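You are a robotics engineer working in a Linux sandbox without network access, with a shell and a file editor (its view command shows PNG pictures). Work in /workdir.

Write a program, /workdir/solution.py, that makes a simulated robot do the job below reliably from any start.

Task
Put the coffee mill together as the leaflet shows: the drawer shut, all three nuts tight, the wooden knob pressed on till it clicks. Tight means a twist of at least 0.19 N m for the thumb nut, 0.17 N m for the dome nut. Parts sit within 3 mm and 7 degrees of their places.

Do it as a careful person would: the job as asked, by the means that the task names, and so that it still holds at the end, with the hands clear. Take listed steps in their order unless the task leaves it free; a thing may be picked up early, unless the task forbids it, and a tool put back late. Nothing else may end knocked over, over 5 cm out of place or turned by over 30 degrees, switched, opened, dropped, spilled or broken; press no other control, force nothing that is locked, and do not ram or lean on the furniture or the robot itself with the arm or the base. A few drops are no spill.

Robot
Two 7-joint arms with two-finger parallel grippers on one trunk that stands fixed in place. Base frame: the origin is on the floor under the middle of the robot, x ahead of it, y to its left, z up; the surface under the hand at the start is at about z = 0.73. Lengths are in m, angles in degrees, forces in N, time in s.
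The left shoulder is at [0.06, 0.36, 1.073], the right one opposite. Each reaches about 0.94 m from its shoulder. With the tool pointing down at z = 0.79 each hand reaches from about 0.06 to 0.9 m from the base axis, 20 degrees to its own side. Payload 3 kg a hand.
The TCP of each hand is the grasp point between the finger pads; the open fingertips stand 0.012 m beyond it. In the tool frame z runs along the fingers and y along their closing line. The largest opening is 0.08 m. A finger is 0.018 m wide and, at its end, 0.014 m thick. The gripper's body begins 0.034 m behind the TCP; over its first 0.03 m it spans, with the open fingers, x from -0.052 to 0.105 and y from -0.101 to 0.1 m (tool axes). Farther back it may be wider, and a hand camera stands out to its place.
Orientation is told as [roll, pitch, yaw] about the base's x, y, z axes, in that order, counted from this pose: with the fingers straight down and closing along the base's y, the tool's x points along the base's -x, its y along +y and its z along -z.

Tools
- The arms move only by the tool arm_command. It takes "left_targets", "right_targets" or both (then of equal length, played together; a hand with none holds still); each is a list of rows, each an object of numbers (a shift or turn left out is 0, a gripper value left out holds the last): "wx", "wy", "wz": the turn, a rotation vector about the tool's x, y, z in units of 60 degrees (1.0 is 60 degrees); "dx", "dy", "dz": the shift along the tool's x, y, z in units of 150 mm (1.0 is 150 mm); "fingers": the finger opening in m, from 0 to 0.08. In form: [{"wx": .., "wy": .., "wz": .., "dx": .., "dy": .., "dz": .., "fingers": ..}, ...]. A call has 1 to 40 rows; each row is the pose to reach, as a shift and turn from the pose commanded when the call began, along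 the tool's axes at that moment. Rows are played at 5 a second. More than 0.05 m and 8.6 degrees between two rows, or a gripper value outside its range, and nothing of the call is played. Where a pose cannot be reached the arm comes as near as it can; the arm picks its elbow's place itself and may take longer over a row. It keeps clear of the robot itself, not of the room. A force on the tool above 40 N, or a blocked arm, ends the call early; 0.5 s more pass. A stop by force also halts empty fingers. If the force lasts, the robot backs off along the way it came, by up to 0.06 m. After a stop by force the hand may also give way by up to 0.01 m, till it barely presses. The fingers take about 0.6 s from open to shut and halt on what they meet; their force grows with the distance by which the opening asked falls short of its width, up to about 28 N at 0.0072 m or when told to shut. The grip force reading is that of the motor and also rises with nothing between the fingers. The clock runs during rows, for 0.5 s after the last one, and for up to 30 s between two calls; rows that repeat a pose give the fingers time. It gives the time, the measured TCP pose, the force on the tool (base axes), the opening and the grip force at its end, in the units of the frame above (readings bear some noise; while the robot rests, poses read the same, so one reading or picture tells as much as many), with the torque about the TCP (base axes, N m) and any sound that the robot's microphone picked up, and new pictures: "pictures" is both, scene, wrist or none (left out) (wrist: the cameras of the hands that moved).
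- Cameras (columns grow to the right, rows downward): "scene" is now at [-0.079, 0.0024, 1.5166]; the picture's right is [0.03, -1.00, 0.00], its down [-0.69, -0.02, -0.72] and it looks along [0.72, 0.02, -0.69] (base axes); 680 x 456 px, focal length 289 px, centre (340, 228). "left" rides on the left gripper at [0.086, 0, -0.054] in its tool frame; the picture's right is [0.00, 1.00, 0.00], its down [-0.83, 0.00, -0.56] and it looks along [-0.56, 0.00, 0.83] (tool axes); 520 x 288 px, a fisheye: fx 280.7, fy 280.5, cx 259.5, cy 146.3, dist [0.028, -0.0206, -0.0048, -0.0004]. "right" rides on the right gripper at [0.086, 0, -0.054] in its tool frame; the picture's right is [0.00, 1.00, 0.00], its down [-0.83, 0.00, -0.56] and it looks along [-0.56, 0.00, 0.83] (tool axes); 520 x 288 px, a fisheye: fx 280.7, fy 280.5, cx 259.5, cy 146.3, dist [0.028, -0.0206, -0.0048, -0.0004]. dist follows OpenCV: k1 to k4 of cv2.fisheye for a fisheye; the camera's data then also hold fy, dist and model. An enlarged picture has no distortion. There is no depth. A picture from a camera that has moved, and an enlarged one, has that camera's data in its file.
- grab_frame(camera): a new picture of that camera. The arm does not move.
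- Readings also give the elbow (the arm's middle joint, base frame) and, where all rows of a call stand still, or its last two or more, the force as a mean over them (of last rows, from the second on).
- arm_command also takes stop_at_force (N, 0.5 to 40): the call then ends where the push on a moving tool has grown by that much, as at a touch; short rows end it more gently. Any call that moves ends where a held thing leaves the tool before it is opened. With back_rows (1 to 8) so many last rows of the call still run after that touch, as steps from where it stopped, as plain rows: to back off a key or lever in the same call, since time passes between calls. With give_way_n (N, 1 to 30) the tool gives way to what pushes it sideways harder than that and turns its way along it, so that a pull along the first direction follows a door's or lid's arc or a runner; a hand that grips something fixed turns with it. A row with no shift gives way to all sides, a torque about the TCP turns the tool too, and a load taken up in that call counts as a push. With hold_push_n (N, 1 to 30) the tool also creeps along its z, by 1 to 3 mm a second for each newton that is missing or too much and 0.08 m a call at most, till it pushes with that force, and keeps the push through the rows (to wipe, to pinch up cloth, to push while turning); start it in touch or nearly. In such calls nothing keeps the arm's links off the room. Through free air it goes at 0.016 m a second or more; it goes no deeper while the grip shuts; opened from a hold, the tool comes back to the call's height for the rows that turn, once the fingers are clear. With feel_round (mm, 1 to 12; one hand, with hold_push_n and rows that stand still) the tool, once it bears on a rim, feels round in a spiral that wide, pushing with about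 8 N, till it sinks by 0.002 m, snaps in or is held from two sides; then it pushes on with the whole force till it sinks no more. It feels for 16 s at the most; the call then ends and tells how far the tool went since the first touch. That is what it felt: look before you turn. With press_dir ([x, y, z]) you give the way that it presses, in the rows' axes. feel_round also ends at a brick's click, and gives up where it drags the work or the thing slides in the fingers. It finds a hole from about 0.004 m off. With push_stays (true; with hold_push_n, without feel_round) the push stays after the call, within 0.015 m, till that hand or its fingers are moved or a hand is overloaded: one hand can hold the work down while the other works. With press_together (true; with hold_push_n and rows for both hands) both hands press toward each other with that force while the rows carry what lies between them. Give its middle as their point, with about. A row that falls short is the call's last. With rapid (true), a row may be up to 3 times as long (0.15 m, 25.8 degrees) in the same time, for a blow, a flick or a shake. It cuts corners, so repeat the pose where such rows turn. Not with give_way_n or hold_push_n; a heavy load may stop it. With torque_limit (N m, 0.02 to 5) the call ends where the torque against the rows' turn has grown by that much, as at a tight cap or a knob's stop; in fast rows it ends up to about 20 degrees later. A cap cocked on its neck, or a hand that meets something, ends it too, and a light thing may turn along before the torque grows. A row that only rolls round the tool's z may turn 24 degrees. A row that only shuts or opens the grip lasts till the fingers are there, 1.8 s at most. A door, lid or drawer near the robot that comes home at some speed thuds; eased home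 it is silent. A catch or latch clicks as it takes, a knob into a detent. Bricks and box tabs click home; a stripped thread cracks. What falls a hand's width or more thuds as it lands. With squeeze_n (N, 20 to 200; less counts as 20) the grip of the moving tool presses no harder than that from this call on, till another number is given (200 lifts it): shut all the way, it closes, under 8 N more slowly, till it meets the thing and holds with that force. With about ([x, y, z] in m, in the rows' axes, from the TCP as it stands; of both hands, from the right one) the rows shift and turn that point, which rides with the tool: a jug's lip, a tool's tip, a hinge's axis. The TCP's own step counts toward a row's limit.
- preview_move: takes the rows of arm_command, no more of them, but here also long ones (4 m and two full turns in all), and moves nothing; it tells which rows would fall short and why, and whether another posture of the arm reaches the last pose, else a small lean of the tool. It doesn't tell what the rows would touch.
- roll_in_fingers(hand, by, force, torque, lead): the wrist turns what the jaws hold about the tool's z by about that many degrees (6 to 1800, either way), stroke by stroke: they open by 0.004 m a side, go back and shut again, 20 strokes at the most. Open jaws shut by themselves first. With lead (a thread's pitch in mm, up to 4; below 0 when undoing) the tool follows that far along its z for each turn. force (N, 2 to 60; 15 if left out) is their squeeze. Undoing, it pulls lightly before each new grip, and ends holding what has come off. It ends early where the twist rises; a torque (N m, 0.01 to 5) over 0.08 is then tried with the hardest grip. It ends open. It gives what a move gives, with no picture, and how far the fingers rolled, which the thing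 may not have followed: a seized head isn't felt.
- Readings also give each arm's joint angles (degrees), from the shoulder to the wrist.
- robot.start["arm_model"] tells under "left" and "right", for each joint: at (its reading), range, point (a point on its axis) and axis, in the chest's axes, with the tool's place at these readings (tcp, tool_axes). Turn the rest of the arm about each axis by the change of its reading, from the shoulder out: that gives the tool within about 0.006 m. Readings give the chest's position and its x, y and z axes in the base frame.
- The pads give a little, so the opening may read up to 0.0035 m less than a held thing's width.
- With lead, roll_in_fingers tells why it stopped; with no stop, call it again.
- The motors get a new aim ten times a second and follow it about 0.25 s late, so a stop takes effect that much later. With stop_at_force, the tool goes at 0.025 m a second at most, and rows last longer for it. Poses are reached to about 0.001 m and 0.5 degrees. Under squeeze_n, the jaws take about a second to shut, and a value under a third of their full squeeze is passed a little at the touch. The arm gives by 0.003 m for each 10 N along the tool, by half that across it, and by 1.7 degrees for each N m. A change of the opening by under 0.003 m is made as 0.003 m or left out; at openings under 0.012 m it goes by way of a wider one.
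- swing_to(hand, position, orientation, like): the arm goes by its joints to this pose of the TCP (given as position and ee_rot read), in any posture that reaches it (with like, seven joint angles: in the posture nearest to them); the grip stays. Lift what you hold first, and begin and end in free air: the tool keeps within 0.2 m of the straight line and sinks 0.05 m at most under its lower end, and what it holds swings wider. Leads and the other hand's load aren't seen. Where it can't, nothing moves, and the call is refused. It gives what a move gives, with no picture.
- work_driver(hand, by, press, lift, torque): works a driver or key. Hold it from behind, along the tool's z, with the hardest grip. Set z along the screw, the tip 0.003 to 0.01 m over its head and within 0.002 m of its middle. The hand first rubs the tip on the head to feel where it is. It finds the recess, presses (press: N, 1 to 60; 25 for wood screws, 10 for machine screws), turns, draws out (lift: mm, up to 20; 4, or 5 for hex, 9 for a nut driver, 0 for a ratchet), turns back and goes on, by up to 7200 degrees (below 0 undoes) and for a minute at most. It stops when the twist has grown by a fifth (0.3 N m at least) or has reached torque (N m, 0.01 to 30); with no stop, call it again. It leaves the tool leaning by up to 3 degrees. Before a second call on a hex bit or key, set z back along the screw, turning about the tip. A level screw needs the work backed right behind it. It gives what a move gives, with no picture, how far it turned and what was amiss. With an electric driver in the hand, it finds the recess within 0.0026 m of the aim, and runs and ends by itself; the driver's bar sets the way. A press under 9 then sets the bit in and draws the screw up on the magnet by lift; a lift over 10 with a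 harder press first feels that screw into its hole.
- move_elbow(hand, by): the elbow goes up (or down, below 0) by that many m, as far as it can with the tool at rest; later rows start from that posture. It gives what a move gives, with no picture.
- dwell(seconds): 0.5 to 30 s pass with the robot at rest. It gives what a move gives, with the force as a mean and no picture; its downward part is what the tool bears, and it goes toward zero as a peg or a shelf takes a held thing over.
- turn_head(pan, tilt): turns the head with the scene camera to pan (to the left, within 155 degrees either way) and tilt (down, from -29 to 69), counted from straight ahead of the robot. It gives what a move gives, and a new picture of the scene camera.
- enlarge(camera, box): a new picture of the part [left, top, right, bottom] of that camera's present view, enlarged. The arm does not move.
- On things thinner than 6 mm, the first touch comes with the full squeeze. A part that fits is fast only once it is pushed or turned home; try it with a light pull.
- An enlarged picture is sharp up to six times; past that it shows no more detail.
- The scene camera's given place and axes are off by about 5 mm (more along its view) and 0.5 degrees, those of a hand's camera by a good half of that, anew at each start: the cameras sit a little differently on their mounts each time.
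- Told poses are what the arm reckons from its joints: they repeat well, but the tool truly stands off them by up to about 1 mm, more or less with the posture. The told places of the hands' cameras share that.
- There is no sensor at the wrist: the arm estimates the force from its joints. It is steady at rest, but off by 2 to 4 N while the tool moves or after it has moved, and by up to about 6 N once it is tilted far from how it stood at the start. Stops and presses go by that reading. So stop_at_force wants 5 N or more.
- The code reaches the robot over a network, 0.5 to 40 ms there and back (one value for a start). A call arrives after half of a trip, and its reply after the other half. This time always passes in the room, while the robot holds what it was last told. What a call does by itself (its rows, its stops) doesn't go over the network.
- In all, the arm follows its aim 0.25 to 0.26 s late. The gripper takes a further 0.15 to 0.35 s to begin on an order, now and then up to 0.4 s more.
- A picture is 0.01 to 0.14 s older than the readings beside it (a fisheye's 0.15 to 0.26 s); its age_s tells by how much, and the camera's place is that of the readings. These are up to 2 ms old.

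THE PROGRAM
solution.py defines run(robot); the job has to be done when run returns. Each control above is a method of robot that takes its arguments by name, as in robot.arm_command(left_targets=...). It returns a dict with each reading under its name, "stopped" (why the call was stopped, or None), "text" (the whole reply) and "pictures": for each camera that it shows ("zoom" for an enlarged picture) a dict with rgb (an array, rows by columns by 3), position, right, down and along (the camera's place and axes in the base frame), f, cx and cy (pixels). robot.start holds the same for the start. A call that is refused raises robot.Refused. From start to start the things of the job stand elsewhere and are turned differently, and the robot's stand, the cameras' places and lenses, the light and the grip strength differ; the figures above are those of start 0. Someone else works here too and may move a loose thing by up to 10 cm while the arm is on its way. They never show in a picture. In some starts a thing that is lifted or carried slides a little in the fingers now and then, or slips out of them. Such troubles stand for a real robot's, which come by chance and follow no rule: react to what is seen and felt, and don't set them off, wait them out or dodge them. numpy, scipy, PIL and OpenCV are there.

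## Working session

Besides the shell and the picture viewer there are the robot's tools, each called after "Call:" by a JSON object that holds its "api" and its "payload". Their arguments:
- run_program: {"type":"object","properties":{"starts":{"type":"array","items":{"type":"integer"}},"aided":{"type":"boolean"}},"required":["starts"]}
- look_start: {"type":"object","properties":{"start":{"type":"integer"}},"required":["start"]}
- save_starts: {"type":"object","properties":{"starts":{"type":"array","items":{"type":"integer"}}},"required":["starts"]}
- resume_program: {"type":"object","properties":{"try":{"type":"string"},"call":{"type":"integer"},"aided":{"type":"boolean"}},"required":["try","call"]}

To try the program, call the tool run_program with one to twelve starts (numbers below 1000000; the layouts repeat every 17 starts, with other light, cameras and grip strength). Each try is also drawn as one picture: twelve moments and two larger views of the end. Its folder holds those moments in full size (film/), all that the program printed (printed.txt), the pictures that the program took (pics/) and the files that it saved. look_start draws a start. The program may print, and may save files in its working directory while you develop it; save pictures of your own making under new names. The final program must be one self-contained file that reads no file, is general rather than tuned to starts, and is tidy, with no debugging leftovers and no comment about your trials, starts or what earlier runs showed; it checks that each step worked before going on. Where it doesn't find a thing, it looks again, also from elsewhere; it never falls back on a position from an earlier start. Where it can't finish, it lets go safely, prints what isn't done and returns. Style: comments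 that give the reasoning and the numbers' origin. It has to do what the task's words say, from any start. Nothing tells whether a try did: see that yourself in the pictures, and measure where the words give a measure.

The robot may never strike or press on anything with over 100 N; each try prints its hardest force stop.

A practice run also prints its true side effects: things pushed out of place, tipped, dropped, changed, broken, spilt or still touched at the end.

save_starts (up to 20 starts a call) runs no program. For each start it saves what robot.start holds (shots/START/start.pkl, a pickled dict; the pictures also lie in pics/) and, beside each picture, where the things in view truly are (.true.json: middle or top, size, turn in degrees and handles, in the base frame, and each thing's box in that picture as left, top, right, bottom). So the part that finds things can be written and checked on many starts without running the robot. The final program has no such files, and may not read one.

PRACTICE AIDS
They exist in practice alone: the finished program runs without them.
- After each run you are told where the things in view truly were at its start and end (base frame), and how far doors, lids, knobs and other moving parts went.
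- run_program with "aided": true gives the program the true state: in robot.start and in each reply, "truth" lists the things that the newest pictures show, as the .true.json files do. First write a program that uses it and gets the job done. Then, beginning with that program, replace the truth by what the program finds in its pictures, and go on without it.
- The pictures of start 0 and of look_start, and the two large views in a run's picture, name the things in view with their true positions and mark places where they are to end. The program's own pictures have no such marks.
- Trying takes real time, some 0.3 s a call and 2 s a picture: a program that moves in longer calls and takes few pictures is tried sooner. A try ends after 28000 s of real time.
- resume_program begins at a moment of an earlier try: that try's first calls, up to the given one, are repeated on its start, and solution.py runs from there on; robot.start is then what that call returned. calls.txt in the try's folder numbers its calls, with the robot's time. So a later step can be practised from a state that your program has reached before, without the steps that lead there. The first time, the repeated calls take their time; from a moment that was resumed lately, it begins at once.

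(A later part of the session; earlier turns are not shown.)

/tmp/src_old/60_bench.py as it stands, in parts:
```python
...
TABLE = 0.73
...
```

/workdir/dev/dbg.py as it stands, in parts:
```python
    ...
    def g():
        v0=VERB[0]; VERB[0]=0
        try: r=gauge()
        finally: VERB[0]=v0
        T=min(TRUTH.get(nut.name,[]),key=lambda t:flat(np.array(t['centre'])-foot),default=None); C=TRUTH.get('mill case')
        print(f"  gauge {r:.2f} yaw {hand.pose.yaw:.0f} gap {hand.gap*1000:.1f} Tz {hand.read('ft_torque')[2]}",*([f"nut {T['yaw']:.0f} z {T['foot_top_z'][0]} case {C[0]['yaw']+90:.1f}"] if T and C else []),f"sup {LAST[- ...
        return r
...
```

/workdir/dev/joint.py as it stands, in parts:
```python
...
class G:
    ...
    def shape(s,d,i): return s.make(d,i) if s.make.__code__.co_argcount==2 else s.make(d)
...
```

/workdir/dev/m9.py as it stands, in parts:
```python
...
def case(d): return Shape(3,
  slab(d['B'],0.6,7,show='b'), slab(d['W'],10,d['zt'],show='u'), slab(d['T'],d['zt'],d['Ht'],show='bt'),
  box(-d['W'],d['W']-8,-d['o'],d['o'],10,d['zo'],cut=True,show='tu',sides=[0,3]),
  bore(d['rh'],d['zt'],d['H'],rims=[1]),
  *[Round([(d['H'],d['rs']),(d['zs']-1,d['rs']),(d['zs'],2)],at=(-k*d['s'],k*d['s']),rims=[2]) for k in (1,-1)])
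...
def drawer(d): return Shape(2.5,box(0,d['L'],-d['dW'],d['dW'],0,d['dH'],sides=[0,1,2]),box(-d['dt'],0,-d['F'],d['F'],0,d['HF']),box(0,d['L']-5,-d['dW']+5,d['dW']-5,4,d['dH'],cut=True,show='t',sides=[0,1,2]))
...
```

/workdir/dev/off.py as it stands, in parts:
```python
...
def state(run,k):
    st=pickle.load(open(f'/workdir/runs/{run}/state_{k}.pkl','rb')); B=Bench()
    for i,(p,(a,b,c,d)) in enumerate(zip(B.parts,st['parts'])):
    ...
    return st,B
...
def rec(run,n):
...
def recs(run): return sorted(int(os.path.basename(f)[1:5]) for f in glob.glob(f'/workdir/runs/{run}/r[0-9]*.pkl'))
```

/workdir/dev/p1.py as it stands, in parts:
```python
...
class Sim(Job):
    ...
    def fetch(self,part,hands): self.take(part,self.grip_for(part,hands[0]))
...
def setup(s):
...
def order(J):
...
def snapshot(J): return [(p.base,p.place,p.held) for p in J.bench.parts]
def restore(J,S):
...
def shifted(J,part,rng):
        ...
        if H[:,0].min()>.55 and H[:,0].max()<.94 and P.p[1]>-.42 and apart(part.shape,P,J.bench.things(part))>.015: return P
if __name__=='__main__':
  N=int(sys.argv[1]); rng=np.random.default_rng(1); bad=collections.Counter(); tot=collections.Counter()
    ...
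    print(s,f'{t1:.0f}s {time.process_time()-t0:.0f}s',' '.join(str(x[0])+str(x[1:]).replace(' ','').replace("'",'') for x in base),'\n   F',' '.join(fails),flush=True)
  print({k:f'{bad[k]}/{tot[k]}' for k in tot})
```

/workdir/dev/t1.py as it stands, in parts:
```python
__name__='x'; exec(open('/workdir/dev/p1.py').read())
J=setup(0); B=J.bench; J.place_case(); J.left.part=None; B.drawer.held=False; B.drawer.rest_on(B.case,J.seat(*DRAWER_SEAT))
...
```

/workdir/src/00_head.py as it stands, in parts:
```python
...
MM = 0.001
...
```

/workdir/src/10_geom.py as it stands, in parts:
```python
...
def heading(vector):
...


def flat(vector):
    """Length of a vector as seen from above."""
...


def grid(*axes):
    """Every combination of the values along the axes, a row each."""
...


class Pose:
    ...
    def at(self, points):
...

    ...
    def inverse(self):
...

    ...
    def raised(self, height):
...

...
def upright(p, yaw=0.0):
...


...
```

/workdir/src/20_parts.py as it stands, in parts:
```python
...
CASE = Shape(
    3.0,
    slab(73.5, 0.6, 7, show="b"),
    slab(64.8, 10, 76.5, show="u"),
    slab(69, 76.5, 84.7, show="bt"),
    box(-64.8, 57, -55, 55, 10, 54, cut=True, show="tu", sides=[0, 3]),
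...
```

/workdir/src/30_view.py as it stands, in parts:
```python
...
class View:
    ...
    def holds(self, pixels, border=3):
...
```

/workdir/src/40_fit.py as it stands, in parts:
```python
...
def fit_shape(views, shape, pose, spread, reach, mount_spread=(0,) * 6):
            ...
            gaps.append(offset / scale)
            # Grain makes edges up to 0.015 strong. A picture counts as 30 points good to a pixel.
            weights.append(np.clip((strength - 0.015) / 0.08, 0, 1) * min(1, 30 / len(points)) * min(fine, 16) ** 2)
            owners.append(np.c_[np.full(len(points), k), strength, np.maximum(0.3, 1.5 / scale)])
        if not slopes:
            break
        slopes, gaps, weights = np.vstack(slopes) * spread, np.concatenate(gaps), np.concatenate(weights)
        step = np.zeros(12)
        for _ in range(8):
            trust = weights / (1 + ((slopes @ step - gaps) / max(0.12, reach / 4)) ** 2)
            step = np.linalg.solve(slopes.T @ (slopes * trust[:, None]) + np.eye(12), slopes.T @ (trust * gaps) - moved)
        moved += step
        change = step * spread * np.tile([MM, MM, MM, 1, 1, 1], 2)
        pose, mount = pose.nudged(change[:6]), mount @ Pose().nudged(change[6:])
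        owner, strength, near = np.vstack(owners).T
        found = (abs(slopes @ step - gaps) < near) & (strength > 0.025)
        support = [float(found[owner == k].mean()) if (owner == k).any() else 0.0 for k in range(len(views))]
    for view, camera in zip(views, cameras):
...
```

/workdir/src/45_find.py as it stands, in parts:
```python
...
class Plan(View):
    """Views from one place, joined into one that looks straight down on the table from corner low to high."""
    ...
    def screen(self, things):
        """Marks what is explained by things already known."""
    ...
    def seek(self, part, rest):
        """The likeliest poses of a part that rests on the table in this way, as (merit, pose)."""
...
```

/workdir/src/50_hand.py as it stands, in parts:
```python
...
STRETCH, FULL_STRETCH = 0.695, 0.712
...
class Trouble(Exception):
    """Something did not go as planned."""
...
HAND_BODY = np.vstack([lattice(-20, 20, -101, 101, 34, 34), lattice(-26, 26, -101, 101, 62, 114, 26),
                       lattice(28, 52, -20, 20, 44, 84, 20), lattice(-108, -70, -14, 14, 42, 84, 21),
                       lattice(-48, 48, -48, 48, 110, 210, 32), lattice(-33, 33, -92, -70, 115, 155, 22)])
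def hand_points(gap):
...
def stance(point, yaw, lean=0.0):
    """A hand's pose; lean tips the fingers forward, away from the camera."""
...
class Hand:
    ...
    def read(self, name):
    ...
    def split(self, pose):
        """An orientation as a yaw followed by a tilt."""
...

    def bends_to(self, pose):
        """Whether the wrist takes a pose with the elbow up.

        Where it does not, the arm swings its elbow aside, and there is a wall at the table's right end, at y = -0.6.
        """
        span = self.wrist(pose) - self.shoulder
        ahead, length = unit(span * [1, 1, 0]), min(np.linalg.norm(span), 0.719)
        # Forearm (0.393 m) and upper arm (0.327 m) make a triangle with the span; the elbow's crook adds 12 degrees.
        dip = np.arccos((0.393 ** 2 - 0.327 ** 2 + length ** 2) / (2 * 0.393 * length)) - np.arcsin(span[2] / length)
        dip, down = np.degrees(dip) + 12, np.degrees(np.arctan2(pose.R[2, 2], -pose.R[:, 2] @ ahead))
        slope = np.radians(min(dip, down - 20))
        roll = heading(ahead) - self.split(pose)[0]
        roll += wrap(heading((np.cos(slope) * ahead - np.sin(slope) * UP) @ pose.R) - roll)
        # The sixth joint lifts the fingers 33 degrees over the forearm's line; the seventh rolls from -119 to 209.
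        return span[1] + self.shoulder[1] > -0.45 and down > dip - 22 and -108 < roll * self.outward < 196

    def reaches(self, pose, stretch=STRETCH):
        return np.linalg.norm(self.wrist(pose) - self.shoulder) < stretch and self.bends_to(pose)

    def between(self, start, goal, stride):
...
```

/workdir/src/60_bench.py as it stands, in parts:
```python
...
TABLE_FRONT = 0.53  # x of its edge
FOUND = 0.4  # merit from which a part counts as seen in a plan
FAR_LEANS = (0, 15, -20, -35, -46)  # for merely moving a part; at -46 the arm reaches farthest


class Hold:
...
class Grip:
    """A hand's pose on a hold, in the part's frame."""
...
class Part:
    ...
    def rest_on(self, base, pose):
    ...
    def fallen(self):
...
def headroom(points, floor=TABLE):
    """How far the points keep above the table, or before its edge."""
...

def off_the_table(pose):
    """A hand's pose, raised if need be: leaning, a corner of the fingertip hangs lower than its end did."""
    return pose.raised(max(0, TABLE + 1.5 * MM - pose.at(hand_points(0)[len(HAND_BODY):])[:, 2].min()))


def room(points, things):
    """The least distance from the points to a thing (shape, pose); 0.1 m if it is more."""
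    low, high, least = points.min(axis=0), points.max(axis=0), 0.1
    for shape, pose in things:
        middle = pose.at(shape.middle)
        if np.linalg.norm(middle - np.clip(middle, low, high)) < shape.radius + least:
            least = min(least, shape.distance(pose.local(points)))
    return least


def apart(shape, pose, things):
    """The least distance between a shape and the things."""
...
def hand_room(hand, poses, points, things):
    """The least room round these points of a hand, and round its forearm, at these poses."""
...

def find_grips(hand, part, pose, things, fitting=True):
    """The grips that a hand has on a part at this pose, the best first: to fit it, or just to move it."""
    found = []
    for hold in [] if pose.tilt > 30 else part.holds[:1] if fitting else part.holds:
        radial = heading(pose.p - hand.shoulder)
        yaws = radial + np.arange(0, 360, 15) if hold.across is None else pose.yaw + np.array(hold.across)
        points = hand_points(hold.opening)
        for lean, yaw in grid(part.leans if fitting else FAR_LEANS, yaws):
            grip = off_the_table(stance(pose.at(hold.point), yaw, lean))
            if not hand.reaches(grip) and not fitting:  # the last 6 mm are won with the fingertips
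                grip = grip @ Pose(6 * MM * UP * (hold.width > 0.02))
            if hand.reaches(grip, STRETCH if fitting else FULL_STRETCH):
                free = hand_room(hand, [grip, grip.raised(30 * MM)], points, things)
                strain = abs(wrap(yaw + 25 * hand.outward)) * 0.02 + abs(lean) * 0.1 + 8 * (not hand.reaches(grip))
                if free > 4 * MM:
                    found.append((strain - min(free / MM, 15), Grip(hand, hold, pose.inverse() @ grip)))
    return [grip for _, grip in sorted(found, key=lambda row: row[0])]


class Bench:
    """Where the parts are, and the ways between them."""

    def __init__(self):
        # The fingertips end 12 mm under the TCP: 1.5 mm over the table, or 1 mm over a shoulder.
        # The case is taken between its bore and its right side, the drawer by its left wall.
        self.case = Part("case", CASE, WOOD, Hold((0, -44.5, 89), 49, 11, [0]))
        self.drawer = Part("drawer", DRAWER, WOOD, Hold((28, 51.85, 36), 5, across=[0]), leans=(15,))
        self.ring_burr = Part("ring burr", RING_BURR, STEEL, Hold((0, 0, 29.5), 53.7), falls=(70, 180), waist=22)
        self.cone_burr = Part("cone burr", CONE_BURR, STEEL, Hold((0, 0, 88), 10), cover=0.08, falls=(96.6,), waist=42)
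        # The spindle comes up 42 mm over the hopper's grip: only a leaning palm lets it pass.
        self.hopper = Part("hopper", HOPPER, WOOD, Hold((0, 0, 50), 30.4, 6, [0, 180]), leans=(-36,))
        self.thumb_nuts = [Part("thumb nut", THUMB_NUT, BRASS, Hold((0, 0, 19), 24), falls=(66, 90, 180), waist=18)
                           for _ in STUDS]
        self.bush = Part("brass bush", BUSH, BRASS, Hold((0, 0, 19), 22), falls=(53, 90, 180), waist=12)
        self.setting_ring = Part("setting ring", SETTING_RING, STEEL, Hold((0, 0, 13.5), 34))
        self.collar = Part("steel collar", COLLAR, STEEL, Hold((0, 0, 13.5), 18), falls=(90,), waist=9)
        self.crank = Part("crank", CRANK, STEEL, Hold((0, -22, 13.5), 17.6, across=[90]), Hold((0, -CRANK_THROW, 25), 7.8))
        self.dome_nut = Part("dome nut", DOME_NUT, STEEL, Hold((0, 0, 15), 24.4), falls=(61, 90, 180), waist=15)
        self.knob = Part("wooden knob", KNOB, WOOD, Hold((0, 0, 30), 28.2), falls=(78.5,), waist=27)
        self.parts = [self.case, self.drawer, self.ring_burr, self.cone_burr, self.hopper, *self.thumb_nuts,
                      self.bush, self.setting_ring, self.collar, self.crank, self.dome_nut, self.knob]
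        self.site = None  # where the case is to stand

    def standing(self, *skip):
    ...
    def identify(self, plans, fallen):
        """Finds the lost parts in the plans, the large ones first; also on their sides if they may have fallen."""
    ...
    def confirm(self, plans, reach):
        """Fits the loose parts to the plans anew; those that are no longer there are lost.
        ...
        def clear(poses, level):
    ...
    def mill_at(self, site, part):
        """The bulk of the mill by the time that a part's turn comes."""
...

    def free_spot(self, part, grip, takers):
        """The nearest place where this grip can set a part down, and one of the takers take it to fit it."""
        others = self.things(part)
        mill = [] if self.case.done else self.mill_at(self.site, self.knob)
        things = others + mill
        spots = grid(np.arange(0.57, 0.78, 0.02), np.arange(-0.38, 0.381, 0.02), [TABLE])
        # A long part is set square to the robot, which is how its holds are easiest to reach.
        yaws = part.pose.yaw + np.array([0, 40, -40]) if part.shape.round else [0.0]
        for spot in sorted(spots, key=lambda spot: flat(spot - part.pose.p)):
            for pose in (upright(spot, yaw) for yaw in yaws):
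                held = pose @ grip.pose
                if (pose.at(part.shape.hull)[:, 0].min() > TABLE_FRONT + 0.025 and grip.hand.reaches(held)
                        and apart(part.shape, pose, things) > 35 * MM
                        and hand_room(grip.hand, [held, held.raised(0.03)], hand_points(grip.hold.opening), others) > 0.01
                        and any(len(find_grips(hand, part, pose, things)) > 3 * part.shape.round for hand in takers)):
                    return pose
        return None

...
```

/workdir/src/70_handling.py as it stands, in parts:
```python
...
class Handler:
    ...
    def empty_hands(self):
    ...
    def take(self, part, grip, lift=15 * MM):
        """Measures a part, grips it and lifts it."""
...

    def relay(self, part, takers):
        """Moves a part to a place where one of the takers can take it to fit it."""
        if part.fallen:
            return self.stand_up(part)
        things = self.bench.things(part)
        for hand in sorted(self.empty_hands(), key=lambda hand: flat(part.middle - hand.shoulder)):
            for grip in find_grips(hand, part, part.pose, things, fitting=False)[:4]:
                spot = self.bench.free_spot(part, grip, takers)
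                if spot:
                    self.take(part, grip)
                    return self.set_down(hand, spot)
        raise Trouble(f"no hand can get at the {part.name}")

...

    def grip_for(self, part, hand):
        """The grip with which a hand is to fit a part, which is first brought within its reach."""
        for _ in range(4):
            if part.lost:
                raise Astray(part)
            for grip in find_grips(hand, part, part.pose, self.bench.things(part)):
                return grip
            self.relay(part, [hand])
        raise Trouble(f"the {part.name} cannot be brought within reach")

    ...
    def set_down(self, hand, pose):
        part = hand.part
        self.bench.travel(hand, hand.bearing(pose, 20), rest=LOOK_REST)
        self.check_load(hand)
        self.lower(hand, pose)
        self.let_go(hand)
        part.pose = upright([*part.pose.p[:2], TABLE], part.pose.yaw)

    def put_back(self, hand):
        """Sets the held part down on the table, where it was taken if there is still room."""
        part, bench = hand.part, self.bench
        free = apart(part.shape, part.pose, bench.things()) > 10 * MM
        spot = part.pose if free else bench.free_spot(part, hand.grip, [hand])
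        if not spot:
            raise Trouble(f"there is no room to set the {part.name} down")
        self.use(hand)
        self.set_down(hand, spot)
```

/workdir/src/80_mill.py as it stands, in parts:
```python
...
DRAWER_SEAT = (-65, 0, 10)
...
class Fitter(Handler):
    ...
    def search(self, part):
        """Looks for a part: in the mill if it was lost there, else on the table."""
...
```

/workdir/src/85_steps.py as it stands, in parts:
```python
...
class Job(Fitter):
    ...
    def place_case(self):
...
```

```bash
cd /workdir; python3 - <<'E'
p='src/50_hand.py'; s=open(p).read()
s=s.replace('''    def bends_to(self, pose):
        """Whether the wrist takes a pose with the elbow up.
''','''    def bends_to(self, pose, spare):
        """Whether the wrist takes a pose with the elbow up, with 11 degrees and so many more to spare.
''')
s=s.replace('''        return span[1] + self.shoulder[1] > -0.45 and down > dip - 22 and -108 < roll * self.outward < 196

    def reaches(self, pose, stretch=STRETCH):
        return np.linalg.norm(self.wrist(pose) - self.shoulder) < stretch and self.bends_to(pose)
''','''        return down > dip - 22 + spare and abs(roll * self.outward - 44) < 152 - spare

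    def reaches(self, pose, stretch=STRETCH, spare=0):
        wrist = self.wrist(pose)
        return np.linalg.norm(wrist - self.shoulder) < stretch and wrist[1] > -0.45 and self.bends_to(pose, spare)
''')
open(p,'w').write(s)

p='src/60_bench.py'; s=open(p).read()
old=s[s.index("def off_the_table("):s.index("def room(")]
new='''def off_the_table(pose):
    """A hand's pose, raised if need be: leaning, a corner of a fingertip or of its body hangs lower than the tips did."""
    return pose.raised(max(0, 1.5 * MM - headroom(pose.at(hand_points(0))), 4 * MM - headroom(pose.at(HAND_BODY))))


'''
s=s.replace(old,new)
old=s[s.index("def find_grips("):s.index("class Bench:")]
new=old+'''def fallen_grips(hand, part, pose, things, leans, spare=0):
    """The grips that a hand has on a part that has fallen to this pose, with the jaws closing across its axis."""
    hold = part.holds[0]
    yaws = np.arange(0, 360, 30) if pose.tilt > 135 else heading(pose.R[:, 2]) + np.array([0, 180])
    for lean, yaw in grid(leans, yaws):
        grip = off_the_table(stance(pose.at(part.waist), yaw, lean))
        if (hand.reaches(grip, FULL_STRETCH, spare) and room(grip.at(HAND_BODY), [(part.shape, pose)]) > 2 * MM
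                and hand_room(hand, [grip, grip.raised(30 * MM)], hand_points(hold.opening), things) > 4 * MM):
            yield Grip(hand, hold, pose.inverse() @ grip)


def ways_up(hand, part, pose, things):
    """The ways for a hand to tip a fallen part onto its foot, or from its head onto its side, as (grip, pose).

    The hand leans as far one way as the table allows, and then the other; the part rocks over the last 15 degrees.
    """
    height = TABLE + max(part.waist[2], 22 * MM)
    most = max(lean for lean in range(0, 50, 2) if headroom(stance([1, 0, height], 0, lean).at(HAND_BODY)) > 4 * MM)
    goal = 90 * (pose.tilt > 135)
    for grip in fallen_grips(hand, part, pose, things, (-50, -35), AT_EASE):
        there = pose @ grip.pose
        tipped = stance(there.p, there.yaw, min(most, pose.tilt - goal - there.tilt)) @ grip.pose.inverse()
        if abs(tipped.tilt - goal) < 15:
            tipped = tipped.raised(-headroom(tipped.at(part.shape.hull)))
            yield grip, off_the_table(tipped @ grip.pose) @ grip.pose.inverse()


'''
s=s.replace(old,new)
s=s.replace('''FAR_LEANS = (0, 15, -20, -35, -46)  # for merely moving a part; at -46 the arm reaches farthest
''','''FAR_LEANS = (0, 15, -20, -35, -46)  # for merely moving a part; at -46 the arm reaches farthest
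AT_EASE = 25  # degrees more to spare in the wrist where it leans far to the side, which is reckoned less exactly
''')
old=s[s.index("    def free_spot("):]
new='''    def free_spot(self, part, grip, good=None, pose=None, shun=()):
        """The nearest place where this grip can set a part down, and that is `good(pose, things)` for what comes next.

        pose: how it is to rest there, if not as it does now. shun: more things to keep away from.
        """
        others, hand, pose = self.things(part), grip.hand, pose or part.pose
        things = others + ([] if self.case.done or not self.site else self.mill_at(self.site, self.knob))
        middle, points = pose.at(part.shape.middle) * [1, 1, 0], hand_points(grip.hold.opening)
        # A long part is set square to the robot, which is how its holds are easiest to reach.
        turns = sorted(range(-135, 181, 45), key=abs) if part.shape.round else [-pose.yaw]
        spots = grid(np.arange(0.57, 0.78, 0.02), np.arange(-0.38, 0.381, 0.02), [0])
        for spot in sorted(spots, key=lambda spot: flat(spot - middle)):
            for there in (upright(spot, angle) @ pose.shifted(-middle) for angle in turns):
                held = there @ grip.pose
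                if (there.at(part.shape.hull)[:, 0].min() > TABLE_FRONT + 0.025
                        and hand.reaches(held, spare=AT_EASE * part.fallen)
                        and apart(part.shape, there, [*things, *shun]) > 35 * MM
                        and hand_room(hand, [held, held.raised(0.03)], points, others) > 0.01
                        and (not good or good(there, things))):
                    return there
        return None
'''
s=s.replace(old,new)
s=s.replace("falls=(96.6,), waist=42)","falls=(96.6, 90), waist=55)").replace("falls=(78.5,), waist=27","falls=(82,), waist=27")
open(p,'w').write(s)

p='src/70_handling.py'; s=open(p).read()
old=s[s.index("    def relay("):s.index("    def grip_for(")]
new='''    def moves(self, part, takers, shun=()):
        """The ways to bring a part on toward where one of the takers can take it to fit it, as (grip, pose)."""
        bench, things = self.bench, self.bench.things(part)
        hands = sorted(self.empty_hands(), key=lambda hand: flat(part.middle - hand.shoulder))

        def handy(pose, things):
            if part.fallen:
                return any(any(ways_up(hand, part, pose, things)) for hand in hands)
            return any(len(find_grips(hand, part, pose, things)) > 3 * part.shape.round for hand in takers)

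        for hand in hands if part.fallen else ():
            for grip, pose in ways_up(hand, part, part.pose, things):
                yield grip, bench.free_spot(part, grip, pose=pose)
        for hand in hands:
            grips = (list(fallen_grips(hand, part, part.pose, things, FAR_LEANS)) if part.fallen
                     else find_grips(hand, part, part.pose, things, fitting=False))
            for grip in grips[:4]:
                yield grip, bench.free_spot(part, grip, handy, shun=shun)

    def relay(self, part, takers):
        """Moves a part to a handier place, or raises it if it has fallen. If it is hemmed in, moves a neighbour away."""
        bench = self.bench
        near = sorted((other for other in bench.standing(part, bench.case) if not other.base),
                      key=lambda other: apart(part.shape, part.pose, [(other.shape, other.pose)]))
        for moved in [part] + [other for other in near[:3] if flat(other.middle - part.middle) < 0.14]:
            # The case's outline serves to keep a palm's width free round the part.
            ways = self.moves(part, takers) if moved is part else self.moves(moved, self.hands, [(CASE, upright(part.middle))])
            for grip, pose in ways:
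                if pose:
                    self.take(moved, grip)
                    return self.set_down(grip.hand, pose)
        raise Trouble(f"no hand can get at the {part.name}")

'''
s=s.replace(old,new)
s=s.replace('''        part.pose = upright([*part.pose.p[:2], TABLE], part.pose.yaw)

    def put_back''','''        rest = min(part.rests, key=lambda rest: abs(rest.tilt - pose.tilt))
        yaw = heading(part.pose.R[:, 2]) if 0 < rest.tilt < 179 else part.pose.yaw
        part.pose = upright([*part.pose.p[:2], TABLE], yaw) @ rest

    def put_back''')
s=s.replace("bench.free_spot(part, hand.grip, [hand])","bench.free_spot(part, hand.grip)")
s=s.replace("        for _ in range(4):\n            if part.lost:","        for _ in range(8):\n            if part.lost:")
open(p,'w').write(s)
E
cat > dev/p2.py <<'E'
# planner test for fallen parts
exec(open('/workdir/dev/p1.py').read().split("if __name__")[0])
def sd(self,hand,pose):
    part=hand.part; g=pose@hand.grip.pose
    self.log.append(('->',np.round(pose.p[:2],2).tolist(),round(pose.tilt),round(hand.split(g)[0]),round(g.tilt),round(headroom(pose.at(part.shape.hull))*1000)))
    rest=min(part.rests,key=lambda rest:abs(rest.tilt-pose.tilt)); yaw=heading(pose.R[:,2]) if 0<rest.tilt<179 else pose.yaw
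    part.pose=upright([*pose.p[:2],TABLE],yaw)@rest; part.held=False; hand.part=None
Sim.set_down=sd
N=int(sys.argv[1]); rng=np.random.default_rng(1); bad=collections.Counter(); tot=collections.Counter(); moves=[]
for s in map(int,sys.argv[2:]):
    J=setup(s); B=J.bench
    J.place_case(); B.case.done=True; J.left.part=None; B.drawer.held=False; B.drawer.rest_on(B.case,J.seat(*DRAWER_SEAT))
    for part,hand,seat in order(J):
        J.fetch(part,[hand]); hand.part=None; part.held=False
        S=snapshot(J)
        for k in range(N*(len(part.rests)>1)):
            home=part.pose.p
            while True:
                P=upright(home+[*rng.normal(0,.025,2),0],rng.uniform(0,360))@part.rests[rng.integers(1,len(part.rests))]
                if P.at(part.shape.hull)[:,0].min()>.54 and apart(part.shape,P,B.things(part))>0: break
            part.pose=P; tot[part.name]+=1; J.log.clear(); t0=time.process_time(); e=''
            try: J.fetch(part,[hand])
            except Trouble as E: bad[part.name]+=1; e=str(E)
            moves.append(len(J.log)//2); t=time.process_time()-t0
            if e or t>15 or len(J.log)>7 or os.environ.get('V'): print(s,part.name,np.round(P.p[:2],2),round(P.tilt),round(heading(P.R[:,2])),f'{t:.0f}s',' '.join(str(x[0])+str(x[1:]).replace(' ','').replace("'",'') for x in J.log[:-1] ),e,flush=True)
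            restore(J,S)
        part.rest_on(B.case,J.seat(*seat))
print({k:f'{bad[k]}/{tot[k]}' for k in tot},collections.Counter(moves))
E
V=1 OMP_NUM_THREADS=1 timeout 500 python3 dev/p2.py 2 0 6 2>&1 | cut -c1-250
```

```text
0 ring burr [ 0.62 -0.05] 180 52 0s ring burr(l,-150,50) ->([0.7,-0.11],100,-60,30,0) ring burr(r,-60,50) ->([0.71,-0.12],0,165,20,0) 
0 ring burr [ 0.64 -0.06] 180 -62 1s ring burr(r,60,0) ->([0.61,-0.06],180,60,0,0) ring burr(l,-150,50) ->([0.7,-0.11],100,-60,30,0) ring burr(r,-60,50) ->([0.71,-0.12],0,165,20,0) 
0 cone burr [ 0.62 -0.19] 90 10 0s cone burr(r,10,35) ->([0.7,-0.17],9,145,46,0) 
0 cone burr [ 0.62 -0.22] 90 -76 1s steel collar(r,22,0) ->([0.57,-0.14],0,22,0,0) cone burr(r,-76,35) ->([0.62,-0.28],9,149,46,0) 
0 thumb nut [0.58 0.32] 90 48 0s thumb nut(l,48,50) ->([0.59,0.34],10,-87,30,2) 
0 thumb nut [0.58 0.3 ] 90 -90 0s thumb nut(l,-90,0) ->([0.56,0.3],90,0,0,0) thumb nut(l,0,50) ->([0.59,0.3],10,-90,30,0) 
0 thumb nut [0.76 0.33] 180 -7 0s thumb nut(l,90,50) ->([0.74,0.35],100,-45,30,7) thumb nut(l,-45,0) ->([0.77,0.35],90,-90,0,0) thumb nut(l,-90,50) ->([0.77,0.32],10,-90,30,2) 
0 thumb nut [0.72 0.29] 180 100 0s thumb nut(l,60,50) ->([0.71,0.31],100,-75,30,7) thumb nut(l,-75,0) ->([0.7,0.29],90,60,0,0) thumb nut(l,60,50) ->([0.71,0.3],10,-75,30,2) 
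0 brass bush [ 0.64 -0.13] 90 42 0s brass bush(r,42,0) ->([0.65,-0.12],90,-48,0,0) brass bush(r,-48,50) ->([0.65,-0.12],10,177,30,8) 
0 brass bush [ 0.62 -0.08] 90 -30 0s brass bush(r,-30,50) ->([0.63,-0.1],10,105,30,8) 
0 steel collar [ 0.62 -0.31] 90 165 0s steel collar(l,-195,50) ->([0.59,-0.3],10,-60,30,10) 
0 steel collar [ 0.61 -0.29] 90 -53 0s steel collar(r,-53,50) ->([0.61,-0.3],10,82,30,10) 
0 dome nut [ 0.76 -0.36] 90 -58 0s dome nut(r,-58,0) ->([0.77,-0.39],90,77,0,0) dome nut(r,77,50) ->([0.77,-0.36],10,77,30,5) 
0 dome nut [ 0.78 -0.36] 90 53 0s dome nut(r,53,0) ->([0.77,-0.35],90,98,0,0) dome nut(r,98,50) ->([0.77,-0.34],10,98,30,5) 
0 wooden knob [ 0.78 -0.16] 82 -77 0s wooden knob(r,-77,50) ->([0.77,-0.18],0,58,32,0) 
0 wooden knob [ 0.75 -0.16] 82 69 0s wooden knob(r,69,0) ->([0.76,-0.12],82,-66,0,0) wooden knob(r,-66,35) ->([0.77,-0.14],15,-21,32,0) 
6 ring burr [ 0.66 -0.21] 180 -50 0s ring burr(r,90,50) ->([0.66,-0.2],100,180,30,0) ring burr(r,180,15) ->([0.67,-0.21],70,90,15,0) ring burr(r,90,50) ->([0.67,-0.2],0,180,20,0) 
6 ring burr [ 0.61 -0.19] 180 3 0s ring burr(r,30,50) ->([0.64,-0.16],100,165,30,0) ring burr(r,165,0) ->([0.64,-0.17],70,120,0,0) ring burr(r,120,50) ->([0.63,-0.16],0,120,20,0) 
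6 cone burr [ 0.61 -0.31] 90 -59 0s cone burr(r,-59,0) ->([0.6,-0.29],90,-59,0,0) cone burr(r,-59,35) ->([0.63,-0.33],9,76,46,0) 
6 cone burr [ 0.59 -0.28] 97 -70 33s steel collar(r,18,0) ->([0.75,-0.38],0,18,0,0) setting ring(r,19,0) no hand can get at the cone burr
6 thumb nut [0.63 0.35] 90 174 0s thumb nut(l,-186,0) ->([0.63,0.35],90,84,0,0) thumb nut(l,84,50) ->([0.63,0.38],10,-141,30,2) 
6 thumb nut [0.65 0.36] 180 9 0s thumb nut(l,0,50) ->([0.67,0.37],100,-90,30,7) thumb nut(l,-90,0) ->([0.66,0.37],90,-45,0,0) thumb nut(l,-45,50) ->([0.67,0.36],10,-90,30,2) 
6 thumb nut [0.81 0.16] 90 -62 0s thumb nut(l,-62,0) ->([0.77,0.23],90,73,0,0) thumb nut(l,73,50) ->([0.77,0.26],10,28,30,2) 
6 thumb nut [0.77 0.18] 180 -83 0s thumb nut(l,90,50) ->([0.77,0.19],100,-90,30,7) thumb nut(l,90,20) ->([0.77,0.21],90,-90,20,0) thumb nut(l,90,50) ->([0.77,0.24],10,-45,30,2) 
6 brass bush [ 0.58 -0.09] 180 23 0s brass bush(r,0,50) ->([0.59,-0.09],100,90,30,3) brass bush(r,90,0) ->([0.59,-0.08],90,-45,0,0) brass bush(r,-45,50) ->([0.59,-0.08],10,90,30,3) 
6 brass bush [ 0.61 -0.06] 180 114 0s brass bush(r,-60,50) ->([0.61,-0.07],100,120,30,8) brass bush(r,120,15) ->([0.6,-0.1],90,-15,15,0) brass bush(r,-15,50) ->([0.61,-0.1],10,120,30,3) 
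6 steel collar [ 0.7  -0.31] 90 143 0s steel collar(r,143,0) ->([0.69,-0.34],90,98,0,0) steel collar(r,98,50) ->([0.69,-0.32],10,98,30,10) 
6 steel collar [ 0.69 -0.34] 90 152 0s steel collar(r,152,0) ->([0.67,-0.34],90,62,0,0) steel collar(r,62,50) ->([0.67,-0.34],10,62,30,10) 
6 dome nut [ 0.76 -0.31] 61 137 0s dome nut(r,137,0) ->([0.74,-0.31],61,-43,0,0) dome nut(r,-43,35) ->([0.75,-0.32],0,47,26,0) 
6 dome nut [ 0.83 -0.32] 180 -48 0s dome nut(r,0,0) ->([0.77,-0.34],180,-45,0,0) dome nut(r,120,50) ->([0.78,-0.35],100,120,30,8) dome nut(r,120,50) ->([0.77,-0.34],10,120,30,5) 
6 wooden knob [ 0.76 -0.23] 82 123 0s wooden knob(r,123,50) ->([0.73,-0.2],0,123,32,0) 
6 wooden knob [ 0.77 -0.26] 82 -1 0s wooden knob(r,-1,0) ->([0.77,-0.28],82,89,0,0) wooden knob(r,89,50) ->([0.77,-0.26],0,89,32,0) 
{'ring burr': '0/4', 'cone burr': '1/4', 'thumb nut': '0/8', 'brass bush': '0/4', 'steel collar': '0/4', 'dome nut': '0/4', 'wooden knob': '0/4'} Counter({2: 15, 3: 10, 1: 7})
```

```bash
cd /workdir; python3 - <<'E'
p='src/50_hand.py'; s=open(p).read()
s=s.replace('''        wrist = self.wrist(pose)
        return np.linalg.norm(wrist - self.shoulder) < stretch and wrist[1] > -0.45 and self.bends_to(pose, spare)
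''','''        """Whether the arm takes a pose, and keeps away from the wall and from the other hand's parking place."""
        wrist = self.wrist(pose)
        return (np.linalg.norm(wrist - self.shoulder) < stretch and wrist[1] > -0.45 + 2 * spare * MM
                and pose.p[1] * self.outward > -0.16 and self.bends_to(pose, spare))
''')
open(p,'w').write(s)
p='src/60_bench.py'; s=open(p).read()
s=s.replace("range(0, 50, 2) if headroom","range(0, 54, 2) if headroom").replace("(-50, -35), AT_EASE","(-50, -42, -30), AT_EASE").replace("waist=55","waist=62")
open(p,'w').write(s)
E
(OMP_NUM_THREADS=1 timeout 570 python3 dev/p2.py 3 0 1 2 3 4 5 6 7 8 > /tmp/a.txt 2>&1 &  OMP_NUM_THREADS=1 timeout 570 python3 dev/p2.py 3 9 10 11 12 13 14 15 16 > /tmp/b.txt 2>&1; wait); cat /tmp/a.txt /tmp/b.txt | cut -c1-260
```

```text
1 ring burr [ 0.6  -0.09] 180 -48 1s ring burr(r,30,0) ->([0.65,-0.1],180,75,0,0) ring burr(r,-30,50) ->([0.7,-0.11],100,150,30,0) ring burr(r,150,0) ->([0.69,-0.11],70,105,0,0) ring burr(r,105,30) ->([0.69,-0.08],10,150,30,0) 
1 ring burr [ 0.59 -0.06] 180 123 1s ring burr(r,30,0) ->([0.65,-0.08],180,75,0,0) ring burr(r,-30,50) ->([0.7,-0.09],100,150,30,0) ring burr(r,150,15) ->([0.71,-0.11],70,105,15,0) ring burr(r,105,30) ->([0.71,-0.1],10,150,30,0) 
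4 ring burr [ 0.59 -0.14] 180 116 1s ring burr(r,30,0) ->([0.63,-0.16],180,30,0,0) ring burr(r,-30,50) ->([0.68,-0.15],100,150,30,0) ring burr(r,150,15) ->([0.66,-0.17],70,60,15,0) ring burr(r,60,30) ->([0.73,-0.32],10,60,30,0) 
4 ring burr [ 0.6 -0.1] 180 -9 1s ring burr(r,60,0) ->([0.63,-0.16],180,15,0,0) ring burr(r,-30,50) ->([0.68,-0.15],100,150,30,0) ring burr(r,150,15) ->([0.66,-0.17],70,60,15,0) ring burr(r,60,30) ->([0.73,-0.32],10,60,30,0) 
4 ring burr [ 0.62 -0.13] 180 14 1s ring burr(r,90,0) ->([0.63,-0.16],180,0,0,0) ring burr(r,-30,50) ->([0.68,-0.15],100,150,30,0) ring burr(r,150,15) ->([0.66,-0.17],70,60,15,0) ring burr(r,60,30) ->([0.73,-0.32],10,60,30,0) 
4 wooden knob [ 0.71 -0.08] 82 31 0s  no hand can get at the wooden knob
5 ring burr [ 0.58 -0.09] 180 -166 4s ring burr(l,-150,50) ->([0.7,0.19],100,-150,30,0) ring burr(l,30,35) ->([0.67,0.23],70,75,35,0) ring burr(l,-105,30) ->([0.69,0.2],10,-150,30,0) ring burr(l,-59,0) ->([0.59,-0.1],0,31,0,0) 
5 ring burr [ 0.57 -0.13] 180 175 1s ring burr(r,60,0) ->([0.59,-0.14],180,60,0,0) ring burr(r,0,50) ->([0.65,-0.11],100,90,30,0) ring burr(r,90,0) ->([0.58,-0.13],70,45,0,0) ring burr(r,45,30) ->([0.63,-0.1],10,90,30,0) 
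6 thumb nut [0.81 0.11] 66 104 0s  no hand can get at the thumb nut
7 cone burr [ 0.65 -0.27] 97 -10 2s crank(r,-19,0) ->([0.57,-0.23],0,-32,0,0) steel collar(r,-62,0) ->([0.65,-0.14],0,73,0,0) setting ring(r,70,15) ->([0.73,-0.14],0,70,15,0) cone burr(r,-10,0) ->([0.7,-0.34],97,80,0,0) cone burr(r,80,50) ->([0.71,-0.26],0,80,
8 brass bush [ 0.77 -0.2 ] 180 -50 0s brass bush(r,0,0) ->([0.73,-0.2],180,0,0,0) brass bush(r,90,50) ->([0.73,-0.19],100,90,30,8) brass bush(r,90,0) ->([0.73,-0.18],90,135,0,0) brass bush(r,135,50) ->([0.73,-0.18],10,90,30,8) 
{'ring burr': '0/27', 'cone burr': '0/27', 'thumb nut': '1/54', 'brass bush': '0/27', 'steel collar': '0/27', 'dome nut': '0/27', 'wooden knob': '1/27'} Counter({2: 111, 1: 58, 3: 36, 4: 8, 0: 2, 5: 1})
10 dome nut [ 0.8  -0.31] 180 6 1s dome nut(r,0,0) ->([0.77,-0.36],180,-45,0,0) dome nut(r,120,50) ->([0.72,-0.36],100,165,30,8) dome nut(r,165,0) ->([0.71,-0.37],90,75,0,0) dome nut(r,75,50) ->([0.71,-0.36],10,165,30,5) 
10 dome nut [ 0.75 -0.32] 180 131 1s dome nut(r,0,0) ->([0.75,-0.36],180,-45,0,0) dome nut(r,120,50) ->([0.72,-0.36],100,165,30,8) dome nut(r,165,0) ->([0.71,-0.37],90,75,0,0) dome nut(r,75,50) ->([0.71,-0.36],10,165,30,5) 
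12 brass bush [ 0.78 -0.15] 180 -165 1s brass bush(r,60,0) ->([0.73,-0.16],180,15,0,0) brass bush(l,-180,50) ->([0.7,-0.16],100,0,30,8) brass bush(r,0,0) ->([0.69,-0.14],90,-45,0,0) brass bush(r,-45,50) ->([0.69,-0.14],10,135,30,8) 
13 wooden knob [ 0.76 -0.09] 82 -134 0s  no hand can get at the wooden knob
14 ring burr [ 0.59 -0.13] 180 136 1s ring burr(r,60,0) ->([0.73,-0.1],180,105,0,0) ring burr(r,-90,50) ->([0.73,-0.11],100,90,30,0) ring burr(r,90,0) ->([0.74,-0.11],70,-45,0,0) ring burr(r,-45,30) ->([0.75,-0.14],10,90,30,0) 
14 ring burr [ 0.57 -0.1 ] 180 112 1s ring burr(r,60,0) ->([0.73,-0.1],180,105,0,0) ring burr(r,-90,50) ->([0.73,-0.11],100,90,30,0) ring burr(r,90,0) ->([0.74,-0.11],70,-45,0,0) ring burr(r,-45,30) ->([0.75,-0.14],10,90,30,0) 
15 brass bush [ 0.72 -0.09] 53 57 0s  no hand can get at the brass bush
16 ring burr [ 0.57 -0.1 ] 180 -101 4s ring burr(l,-150,50) ->([0.65,0.19],100,-105,30,0) ring burr(l,-105,15) ->([0.64,0.23],70,30,15,0) ring burr(l,30,50) ->([0.67,0.24],0,30,20,0) ring burr(l,-26,0) ->([0.65,-0.1],0,64,0,0) 
16 dome nut [ 0.78 -0.33] 180 -88 0s dome nut(r,0,0) ->([0.77,-0.34],180,0,0,0) dome nut(r,90,50) ->([0.76,-0.35],100,45,30,8) dome nut(r,45,0) ->([0.77,-0.35],90,90,0,0) dome nut(r,90,50) ->([0.77,-0.34],10,45,30,5) 
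{'ring burr': '0/24', 'cone burr': '0/24', 'thumb nut': '0/48', 'brass bush': '1/24', 'steel collar': '0/24', 'dome nut': '0/24', 'wooden knob': '1/24'} Counter({2: 109, 1: 40, 3: 34, 4: 7, 0: 2})
```

```bash
cd /workdir; cat > dev/f1.py <<'E'
exec(open('/workdir/dev/off.py').read())
import re,os
VERB[0]=0; KEEP[0]=0; fit_shape=_fit
def cases(run):
    txt=open(f'/workdir/runs/{run}/printed.txt').read()
    for m in re.finditer(r'TOPPLED ([a-z ]+) lean[^\n]*\n((?:   T .*\n)+)== state (t\d)',txt):
        T=[(np.array(eval(re.search(r'\[.*?\]',l).group())),int(re.search(r'tilt (\d+)',l).group(1))) for l in m.group(2).strip().split('\n')]
        yield m.group(1),T,m.group(3)
def plans_for(run,st,part):
    N=[n for n in recs(run) if n>st['calls']]; out=[]; i=0
    while i+3<len(N) and N[i+3]-N[i]==3:
        tiles=[rec(run,n) for n in N[i:i+4]]; i+=4
        side=1 if tiles[0].hand.p[1]*np.sign(part.place.p[1])>-0.1 and part.place.p[1]>0 else -1
        band=np.clip(part.place.p[1]*side,0,.32); middle,half=np.array([.75,band*side]),np.array([.22,.23])
        out.append(Plan(tiles,middle-half,middle+half))
    return out
if __name__=='__main__':
  for run in sys.argv[1:]:
    for name,T,tag in cases(run):
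        if os.environ.get('ONLY','') not in name: continue
        st,B=state(run,tag); part=min((p for p in B.parts if p.name==name),key=lambda p:-p.place.p[2])
        plans=plans_for(run,st,part); part.lost=True; part.place=upright([*part.place.p[:2],TABLE]); t=time.process_time()
        if not plans: continue
        B.confirm(plans[:2],3); lost=[p.name for p in B.parts if p.lost]; B.identify(plans[:2],True)
        res=[f"{p.name} {np.round(p.middle[:2],3).tolist()} tilt {p.pose.tilt:.0f}" if not p.lost else 'LOST' for p in B.parts if p.name==name]
        print(run,tag,len(plans),'truth',[(c[:2].tolist(),t_) for c,t_ in T],'| got',res,lost if len(lost)>1 else '',f'{time.process_time()-t:.0f}s',flush=True)
        if os.environ.get('V'):
            part.lost=True
            for k,pl in enumerate(plans[:2]):
                pl.screen(B.things())
                for rest in part.rests: print('    ',k,round(rest.tilt),[(round(m,2),np.round(po.at(part.shape.middle)[:2],3).tolist(),round(po.tilt)) for m,po in pl.seek(part,rest)][:3])
E
(OMP_NUM_THREADS=1 python3 dev/f1.py 045_start0 045_start5 045_start6 045_start8 > /tmp/a.txt 2>&1 & OMP_NUM_THREADS=1 python3 dev/f1.py 045_start10 045_start11 045_start13 045_start15 > /tmp/b.txt 2>&1; wait); cat /tmp/a.txt /tmp/b.txt | cut -c1-230
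```

```text
045_start0 t0 2 truth [([0.625, 0.297], 180), ([0.763, 0.297], 0)] | got ['thumb nut [0.764, 0.297] tilt 0', 'thumb nut [0.626, 0.297] tilt 180']  2s
045_start0 t1 2 truth [([0.564, 0.301], 0), ([0.761, 0.299], 66)] | got ['thumb nut [0.762, 0.3] tilt 66', 'thumb nut [0.565, 0.301] tilt 0']  2s
045_start0 t2 2 truth [([0.768, -0.36], 90)] | got ['dome nut [0.768, -0.36] tilt 90']  11s
045_start5 t0 2 truth [([0.663, 0.268], 180), ([0.687, 0.282], 0)] | got ['thumb nut [0.661, 0.269] tilt 0', 'thumb nut [0.687, 0.282] tilt 0']  2s
045_start5 t1 2 truth [([0.773, -0.342], 90)] | got ['dome nut [0.773, -0.343] tilt 90']  13s
045_start5 t2 2 truth [([0.623, -0.318], 0)] | got ['steel collar [0.624, -0.319] tilt 0'] ['steel collar', 'dome nut'] 18s
045_start6 t0 2 truth [([0.67, -0.335], 0)] | got ['steel collar [0.67, -0.334] tilt 0']  4s
045_start6 t1 2 truth [([0.627, -0.275], 96)] | got ['cone burr [0.629, -0.277] tilt 97']  13s
045_start6 t2 2 truth [([0.79, -0.29], 83)] | got ['wooden knob [0.789, -0.29] tilt 82'] ['brass bush', 'wooden knob'] 7s
045_start8 t0 2 truth [([0.791, -0.369], 90)] | got ['dome nut [0.791, -0.368] tilt 90']  7s
045_start8 t1 2 truth [([0.672, -0.322], 0)] | got ['steel collar [0.672, -0.321] tilt 0']  3s
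045_start8 t2 4 truth [([0.63, -0.328], 89)] | got ['LOST']  11s
045_start10 t0 2 truth [([0.765, -0.325], 0)] | got ['dome nut [0.765, -0.325] tilt 0']  9s
045_start10 t1 2 truth [([0.65, -0.382], 180)] | got ['steel collar [0.649, -0.382] tilt 0']  4s
045_start10 t2 2 truth [([0.629, -0.306], 0)] | got ['cone burr [0.655, -0.327] tilt 97']  14s
045_start11 t0 2 truth [([0.588, -0.23], 96)] | got ['cone burr [0.591, -0.232] tilt 97']  12s
045_start11 t1 2 truth [([0.714, -0.21], 84)] | got ['wooden knob [0.715, -0.21] tilt 82']  2s
045_start11 t2 2 truth [([0.657, -0.175], 0)] | got ['brass bush [0.658, -0.176] tilt 0'] ['brass bush', 'wooden knob'] 6s
045_start13 t0 2 truth [([0.718, -0.359], 180)] | got ['dome nut [0.717, -0.359] tilt 0']  6s
045_start13 t1 2 truth [([0.731, -0.31], 0)] | got ['steel collar [0.731, -0.31] tilt 0']  3s
045_start13 t2 2 truth [([0.645, -0.254], 92)] | got ['cone burr [0.649, -0.257] tilt 90'] ['cone burr', 'setting ring'] 13s
045_start15 t0 2 truth [([0.722, -0.352], 0)] | got ['steel collar [0.722, -0.352] tilt 0']  4s
045_start15 t1 2 truth [([0.669, -0.329], 96)] | got ['cone burr [0.672, -0.334] tilt 90']  12s
045_start15 t2 2 truth [([0.744, -0.174], 83)] | got ['wooden knob [0.744, -0.174] tilt 82']  2s
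```

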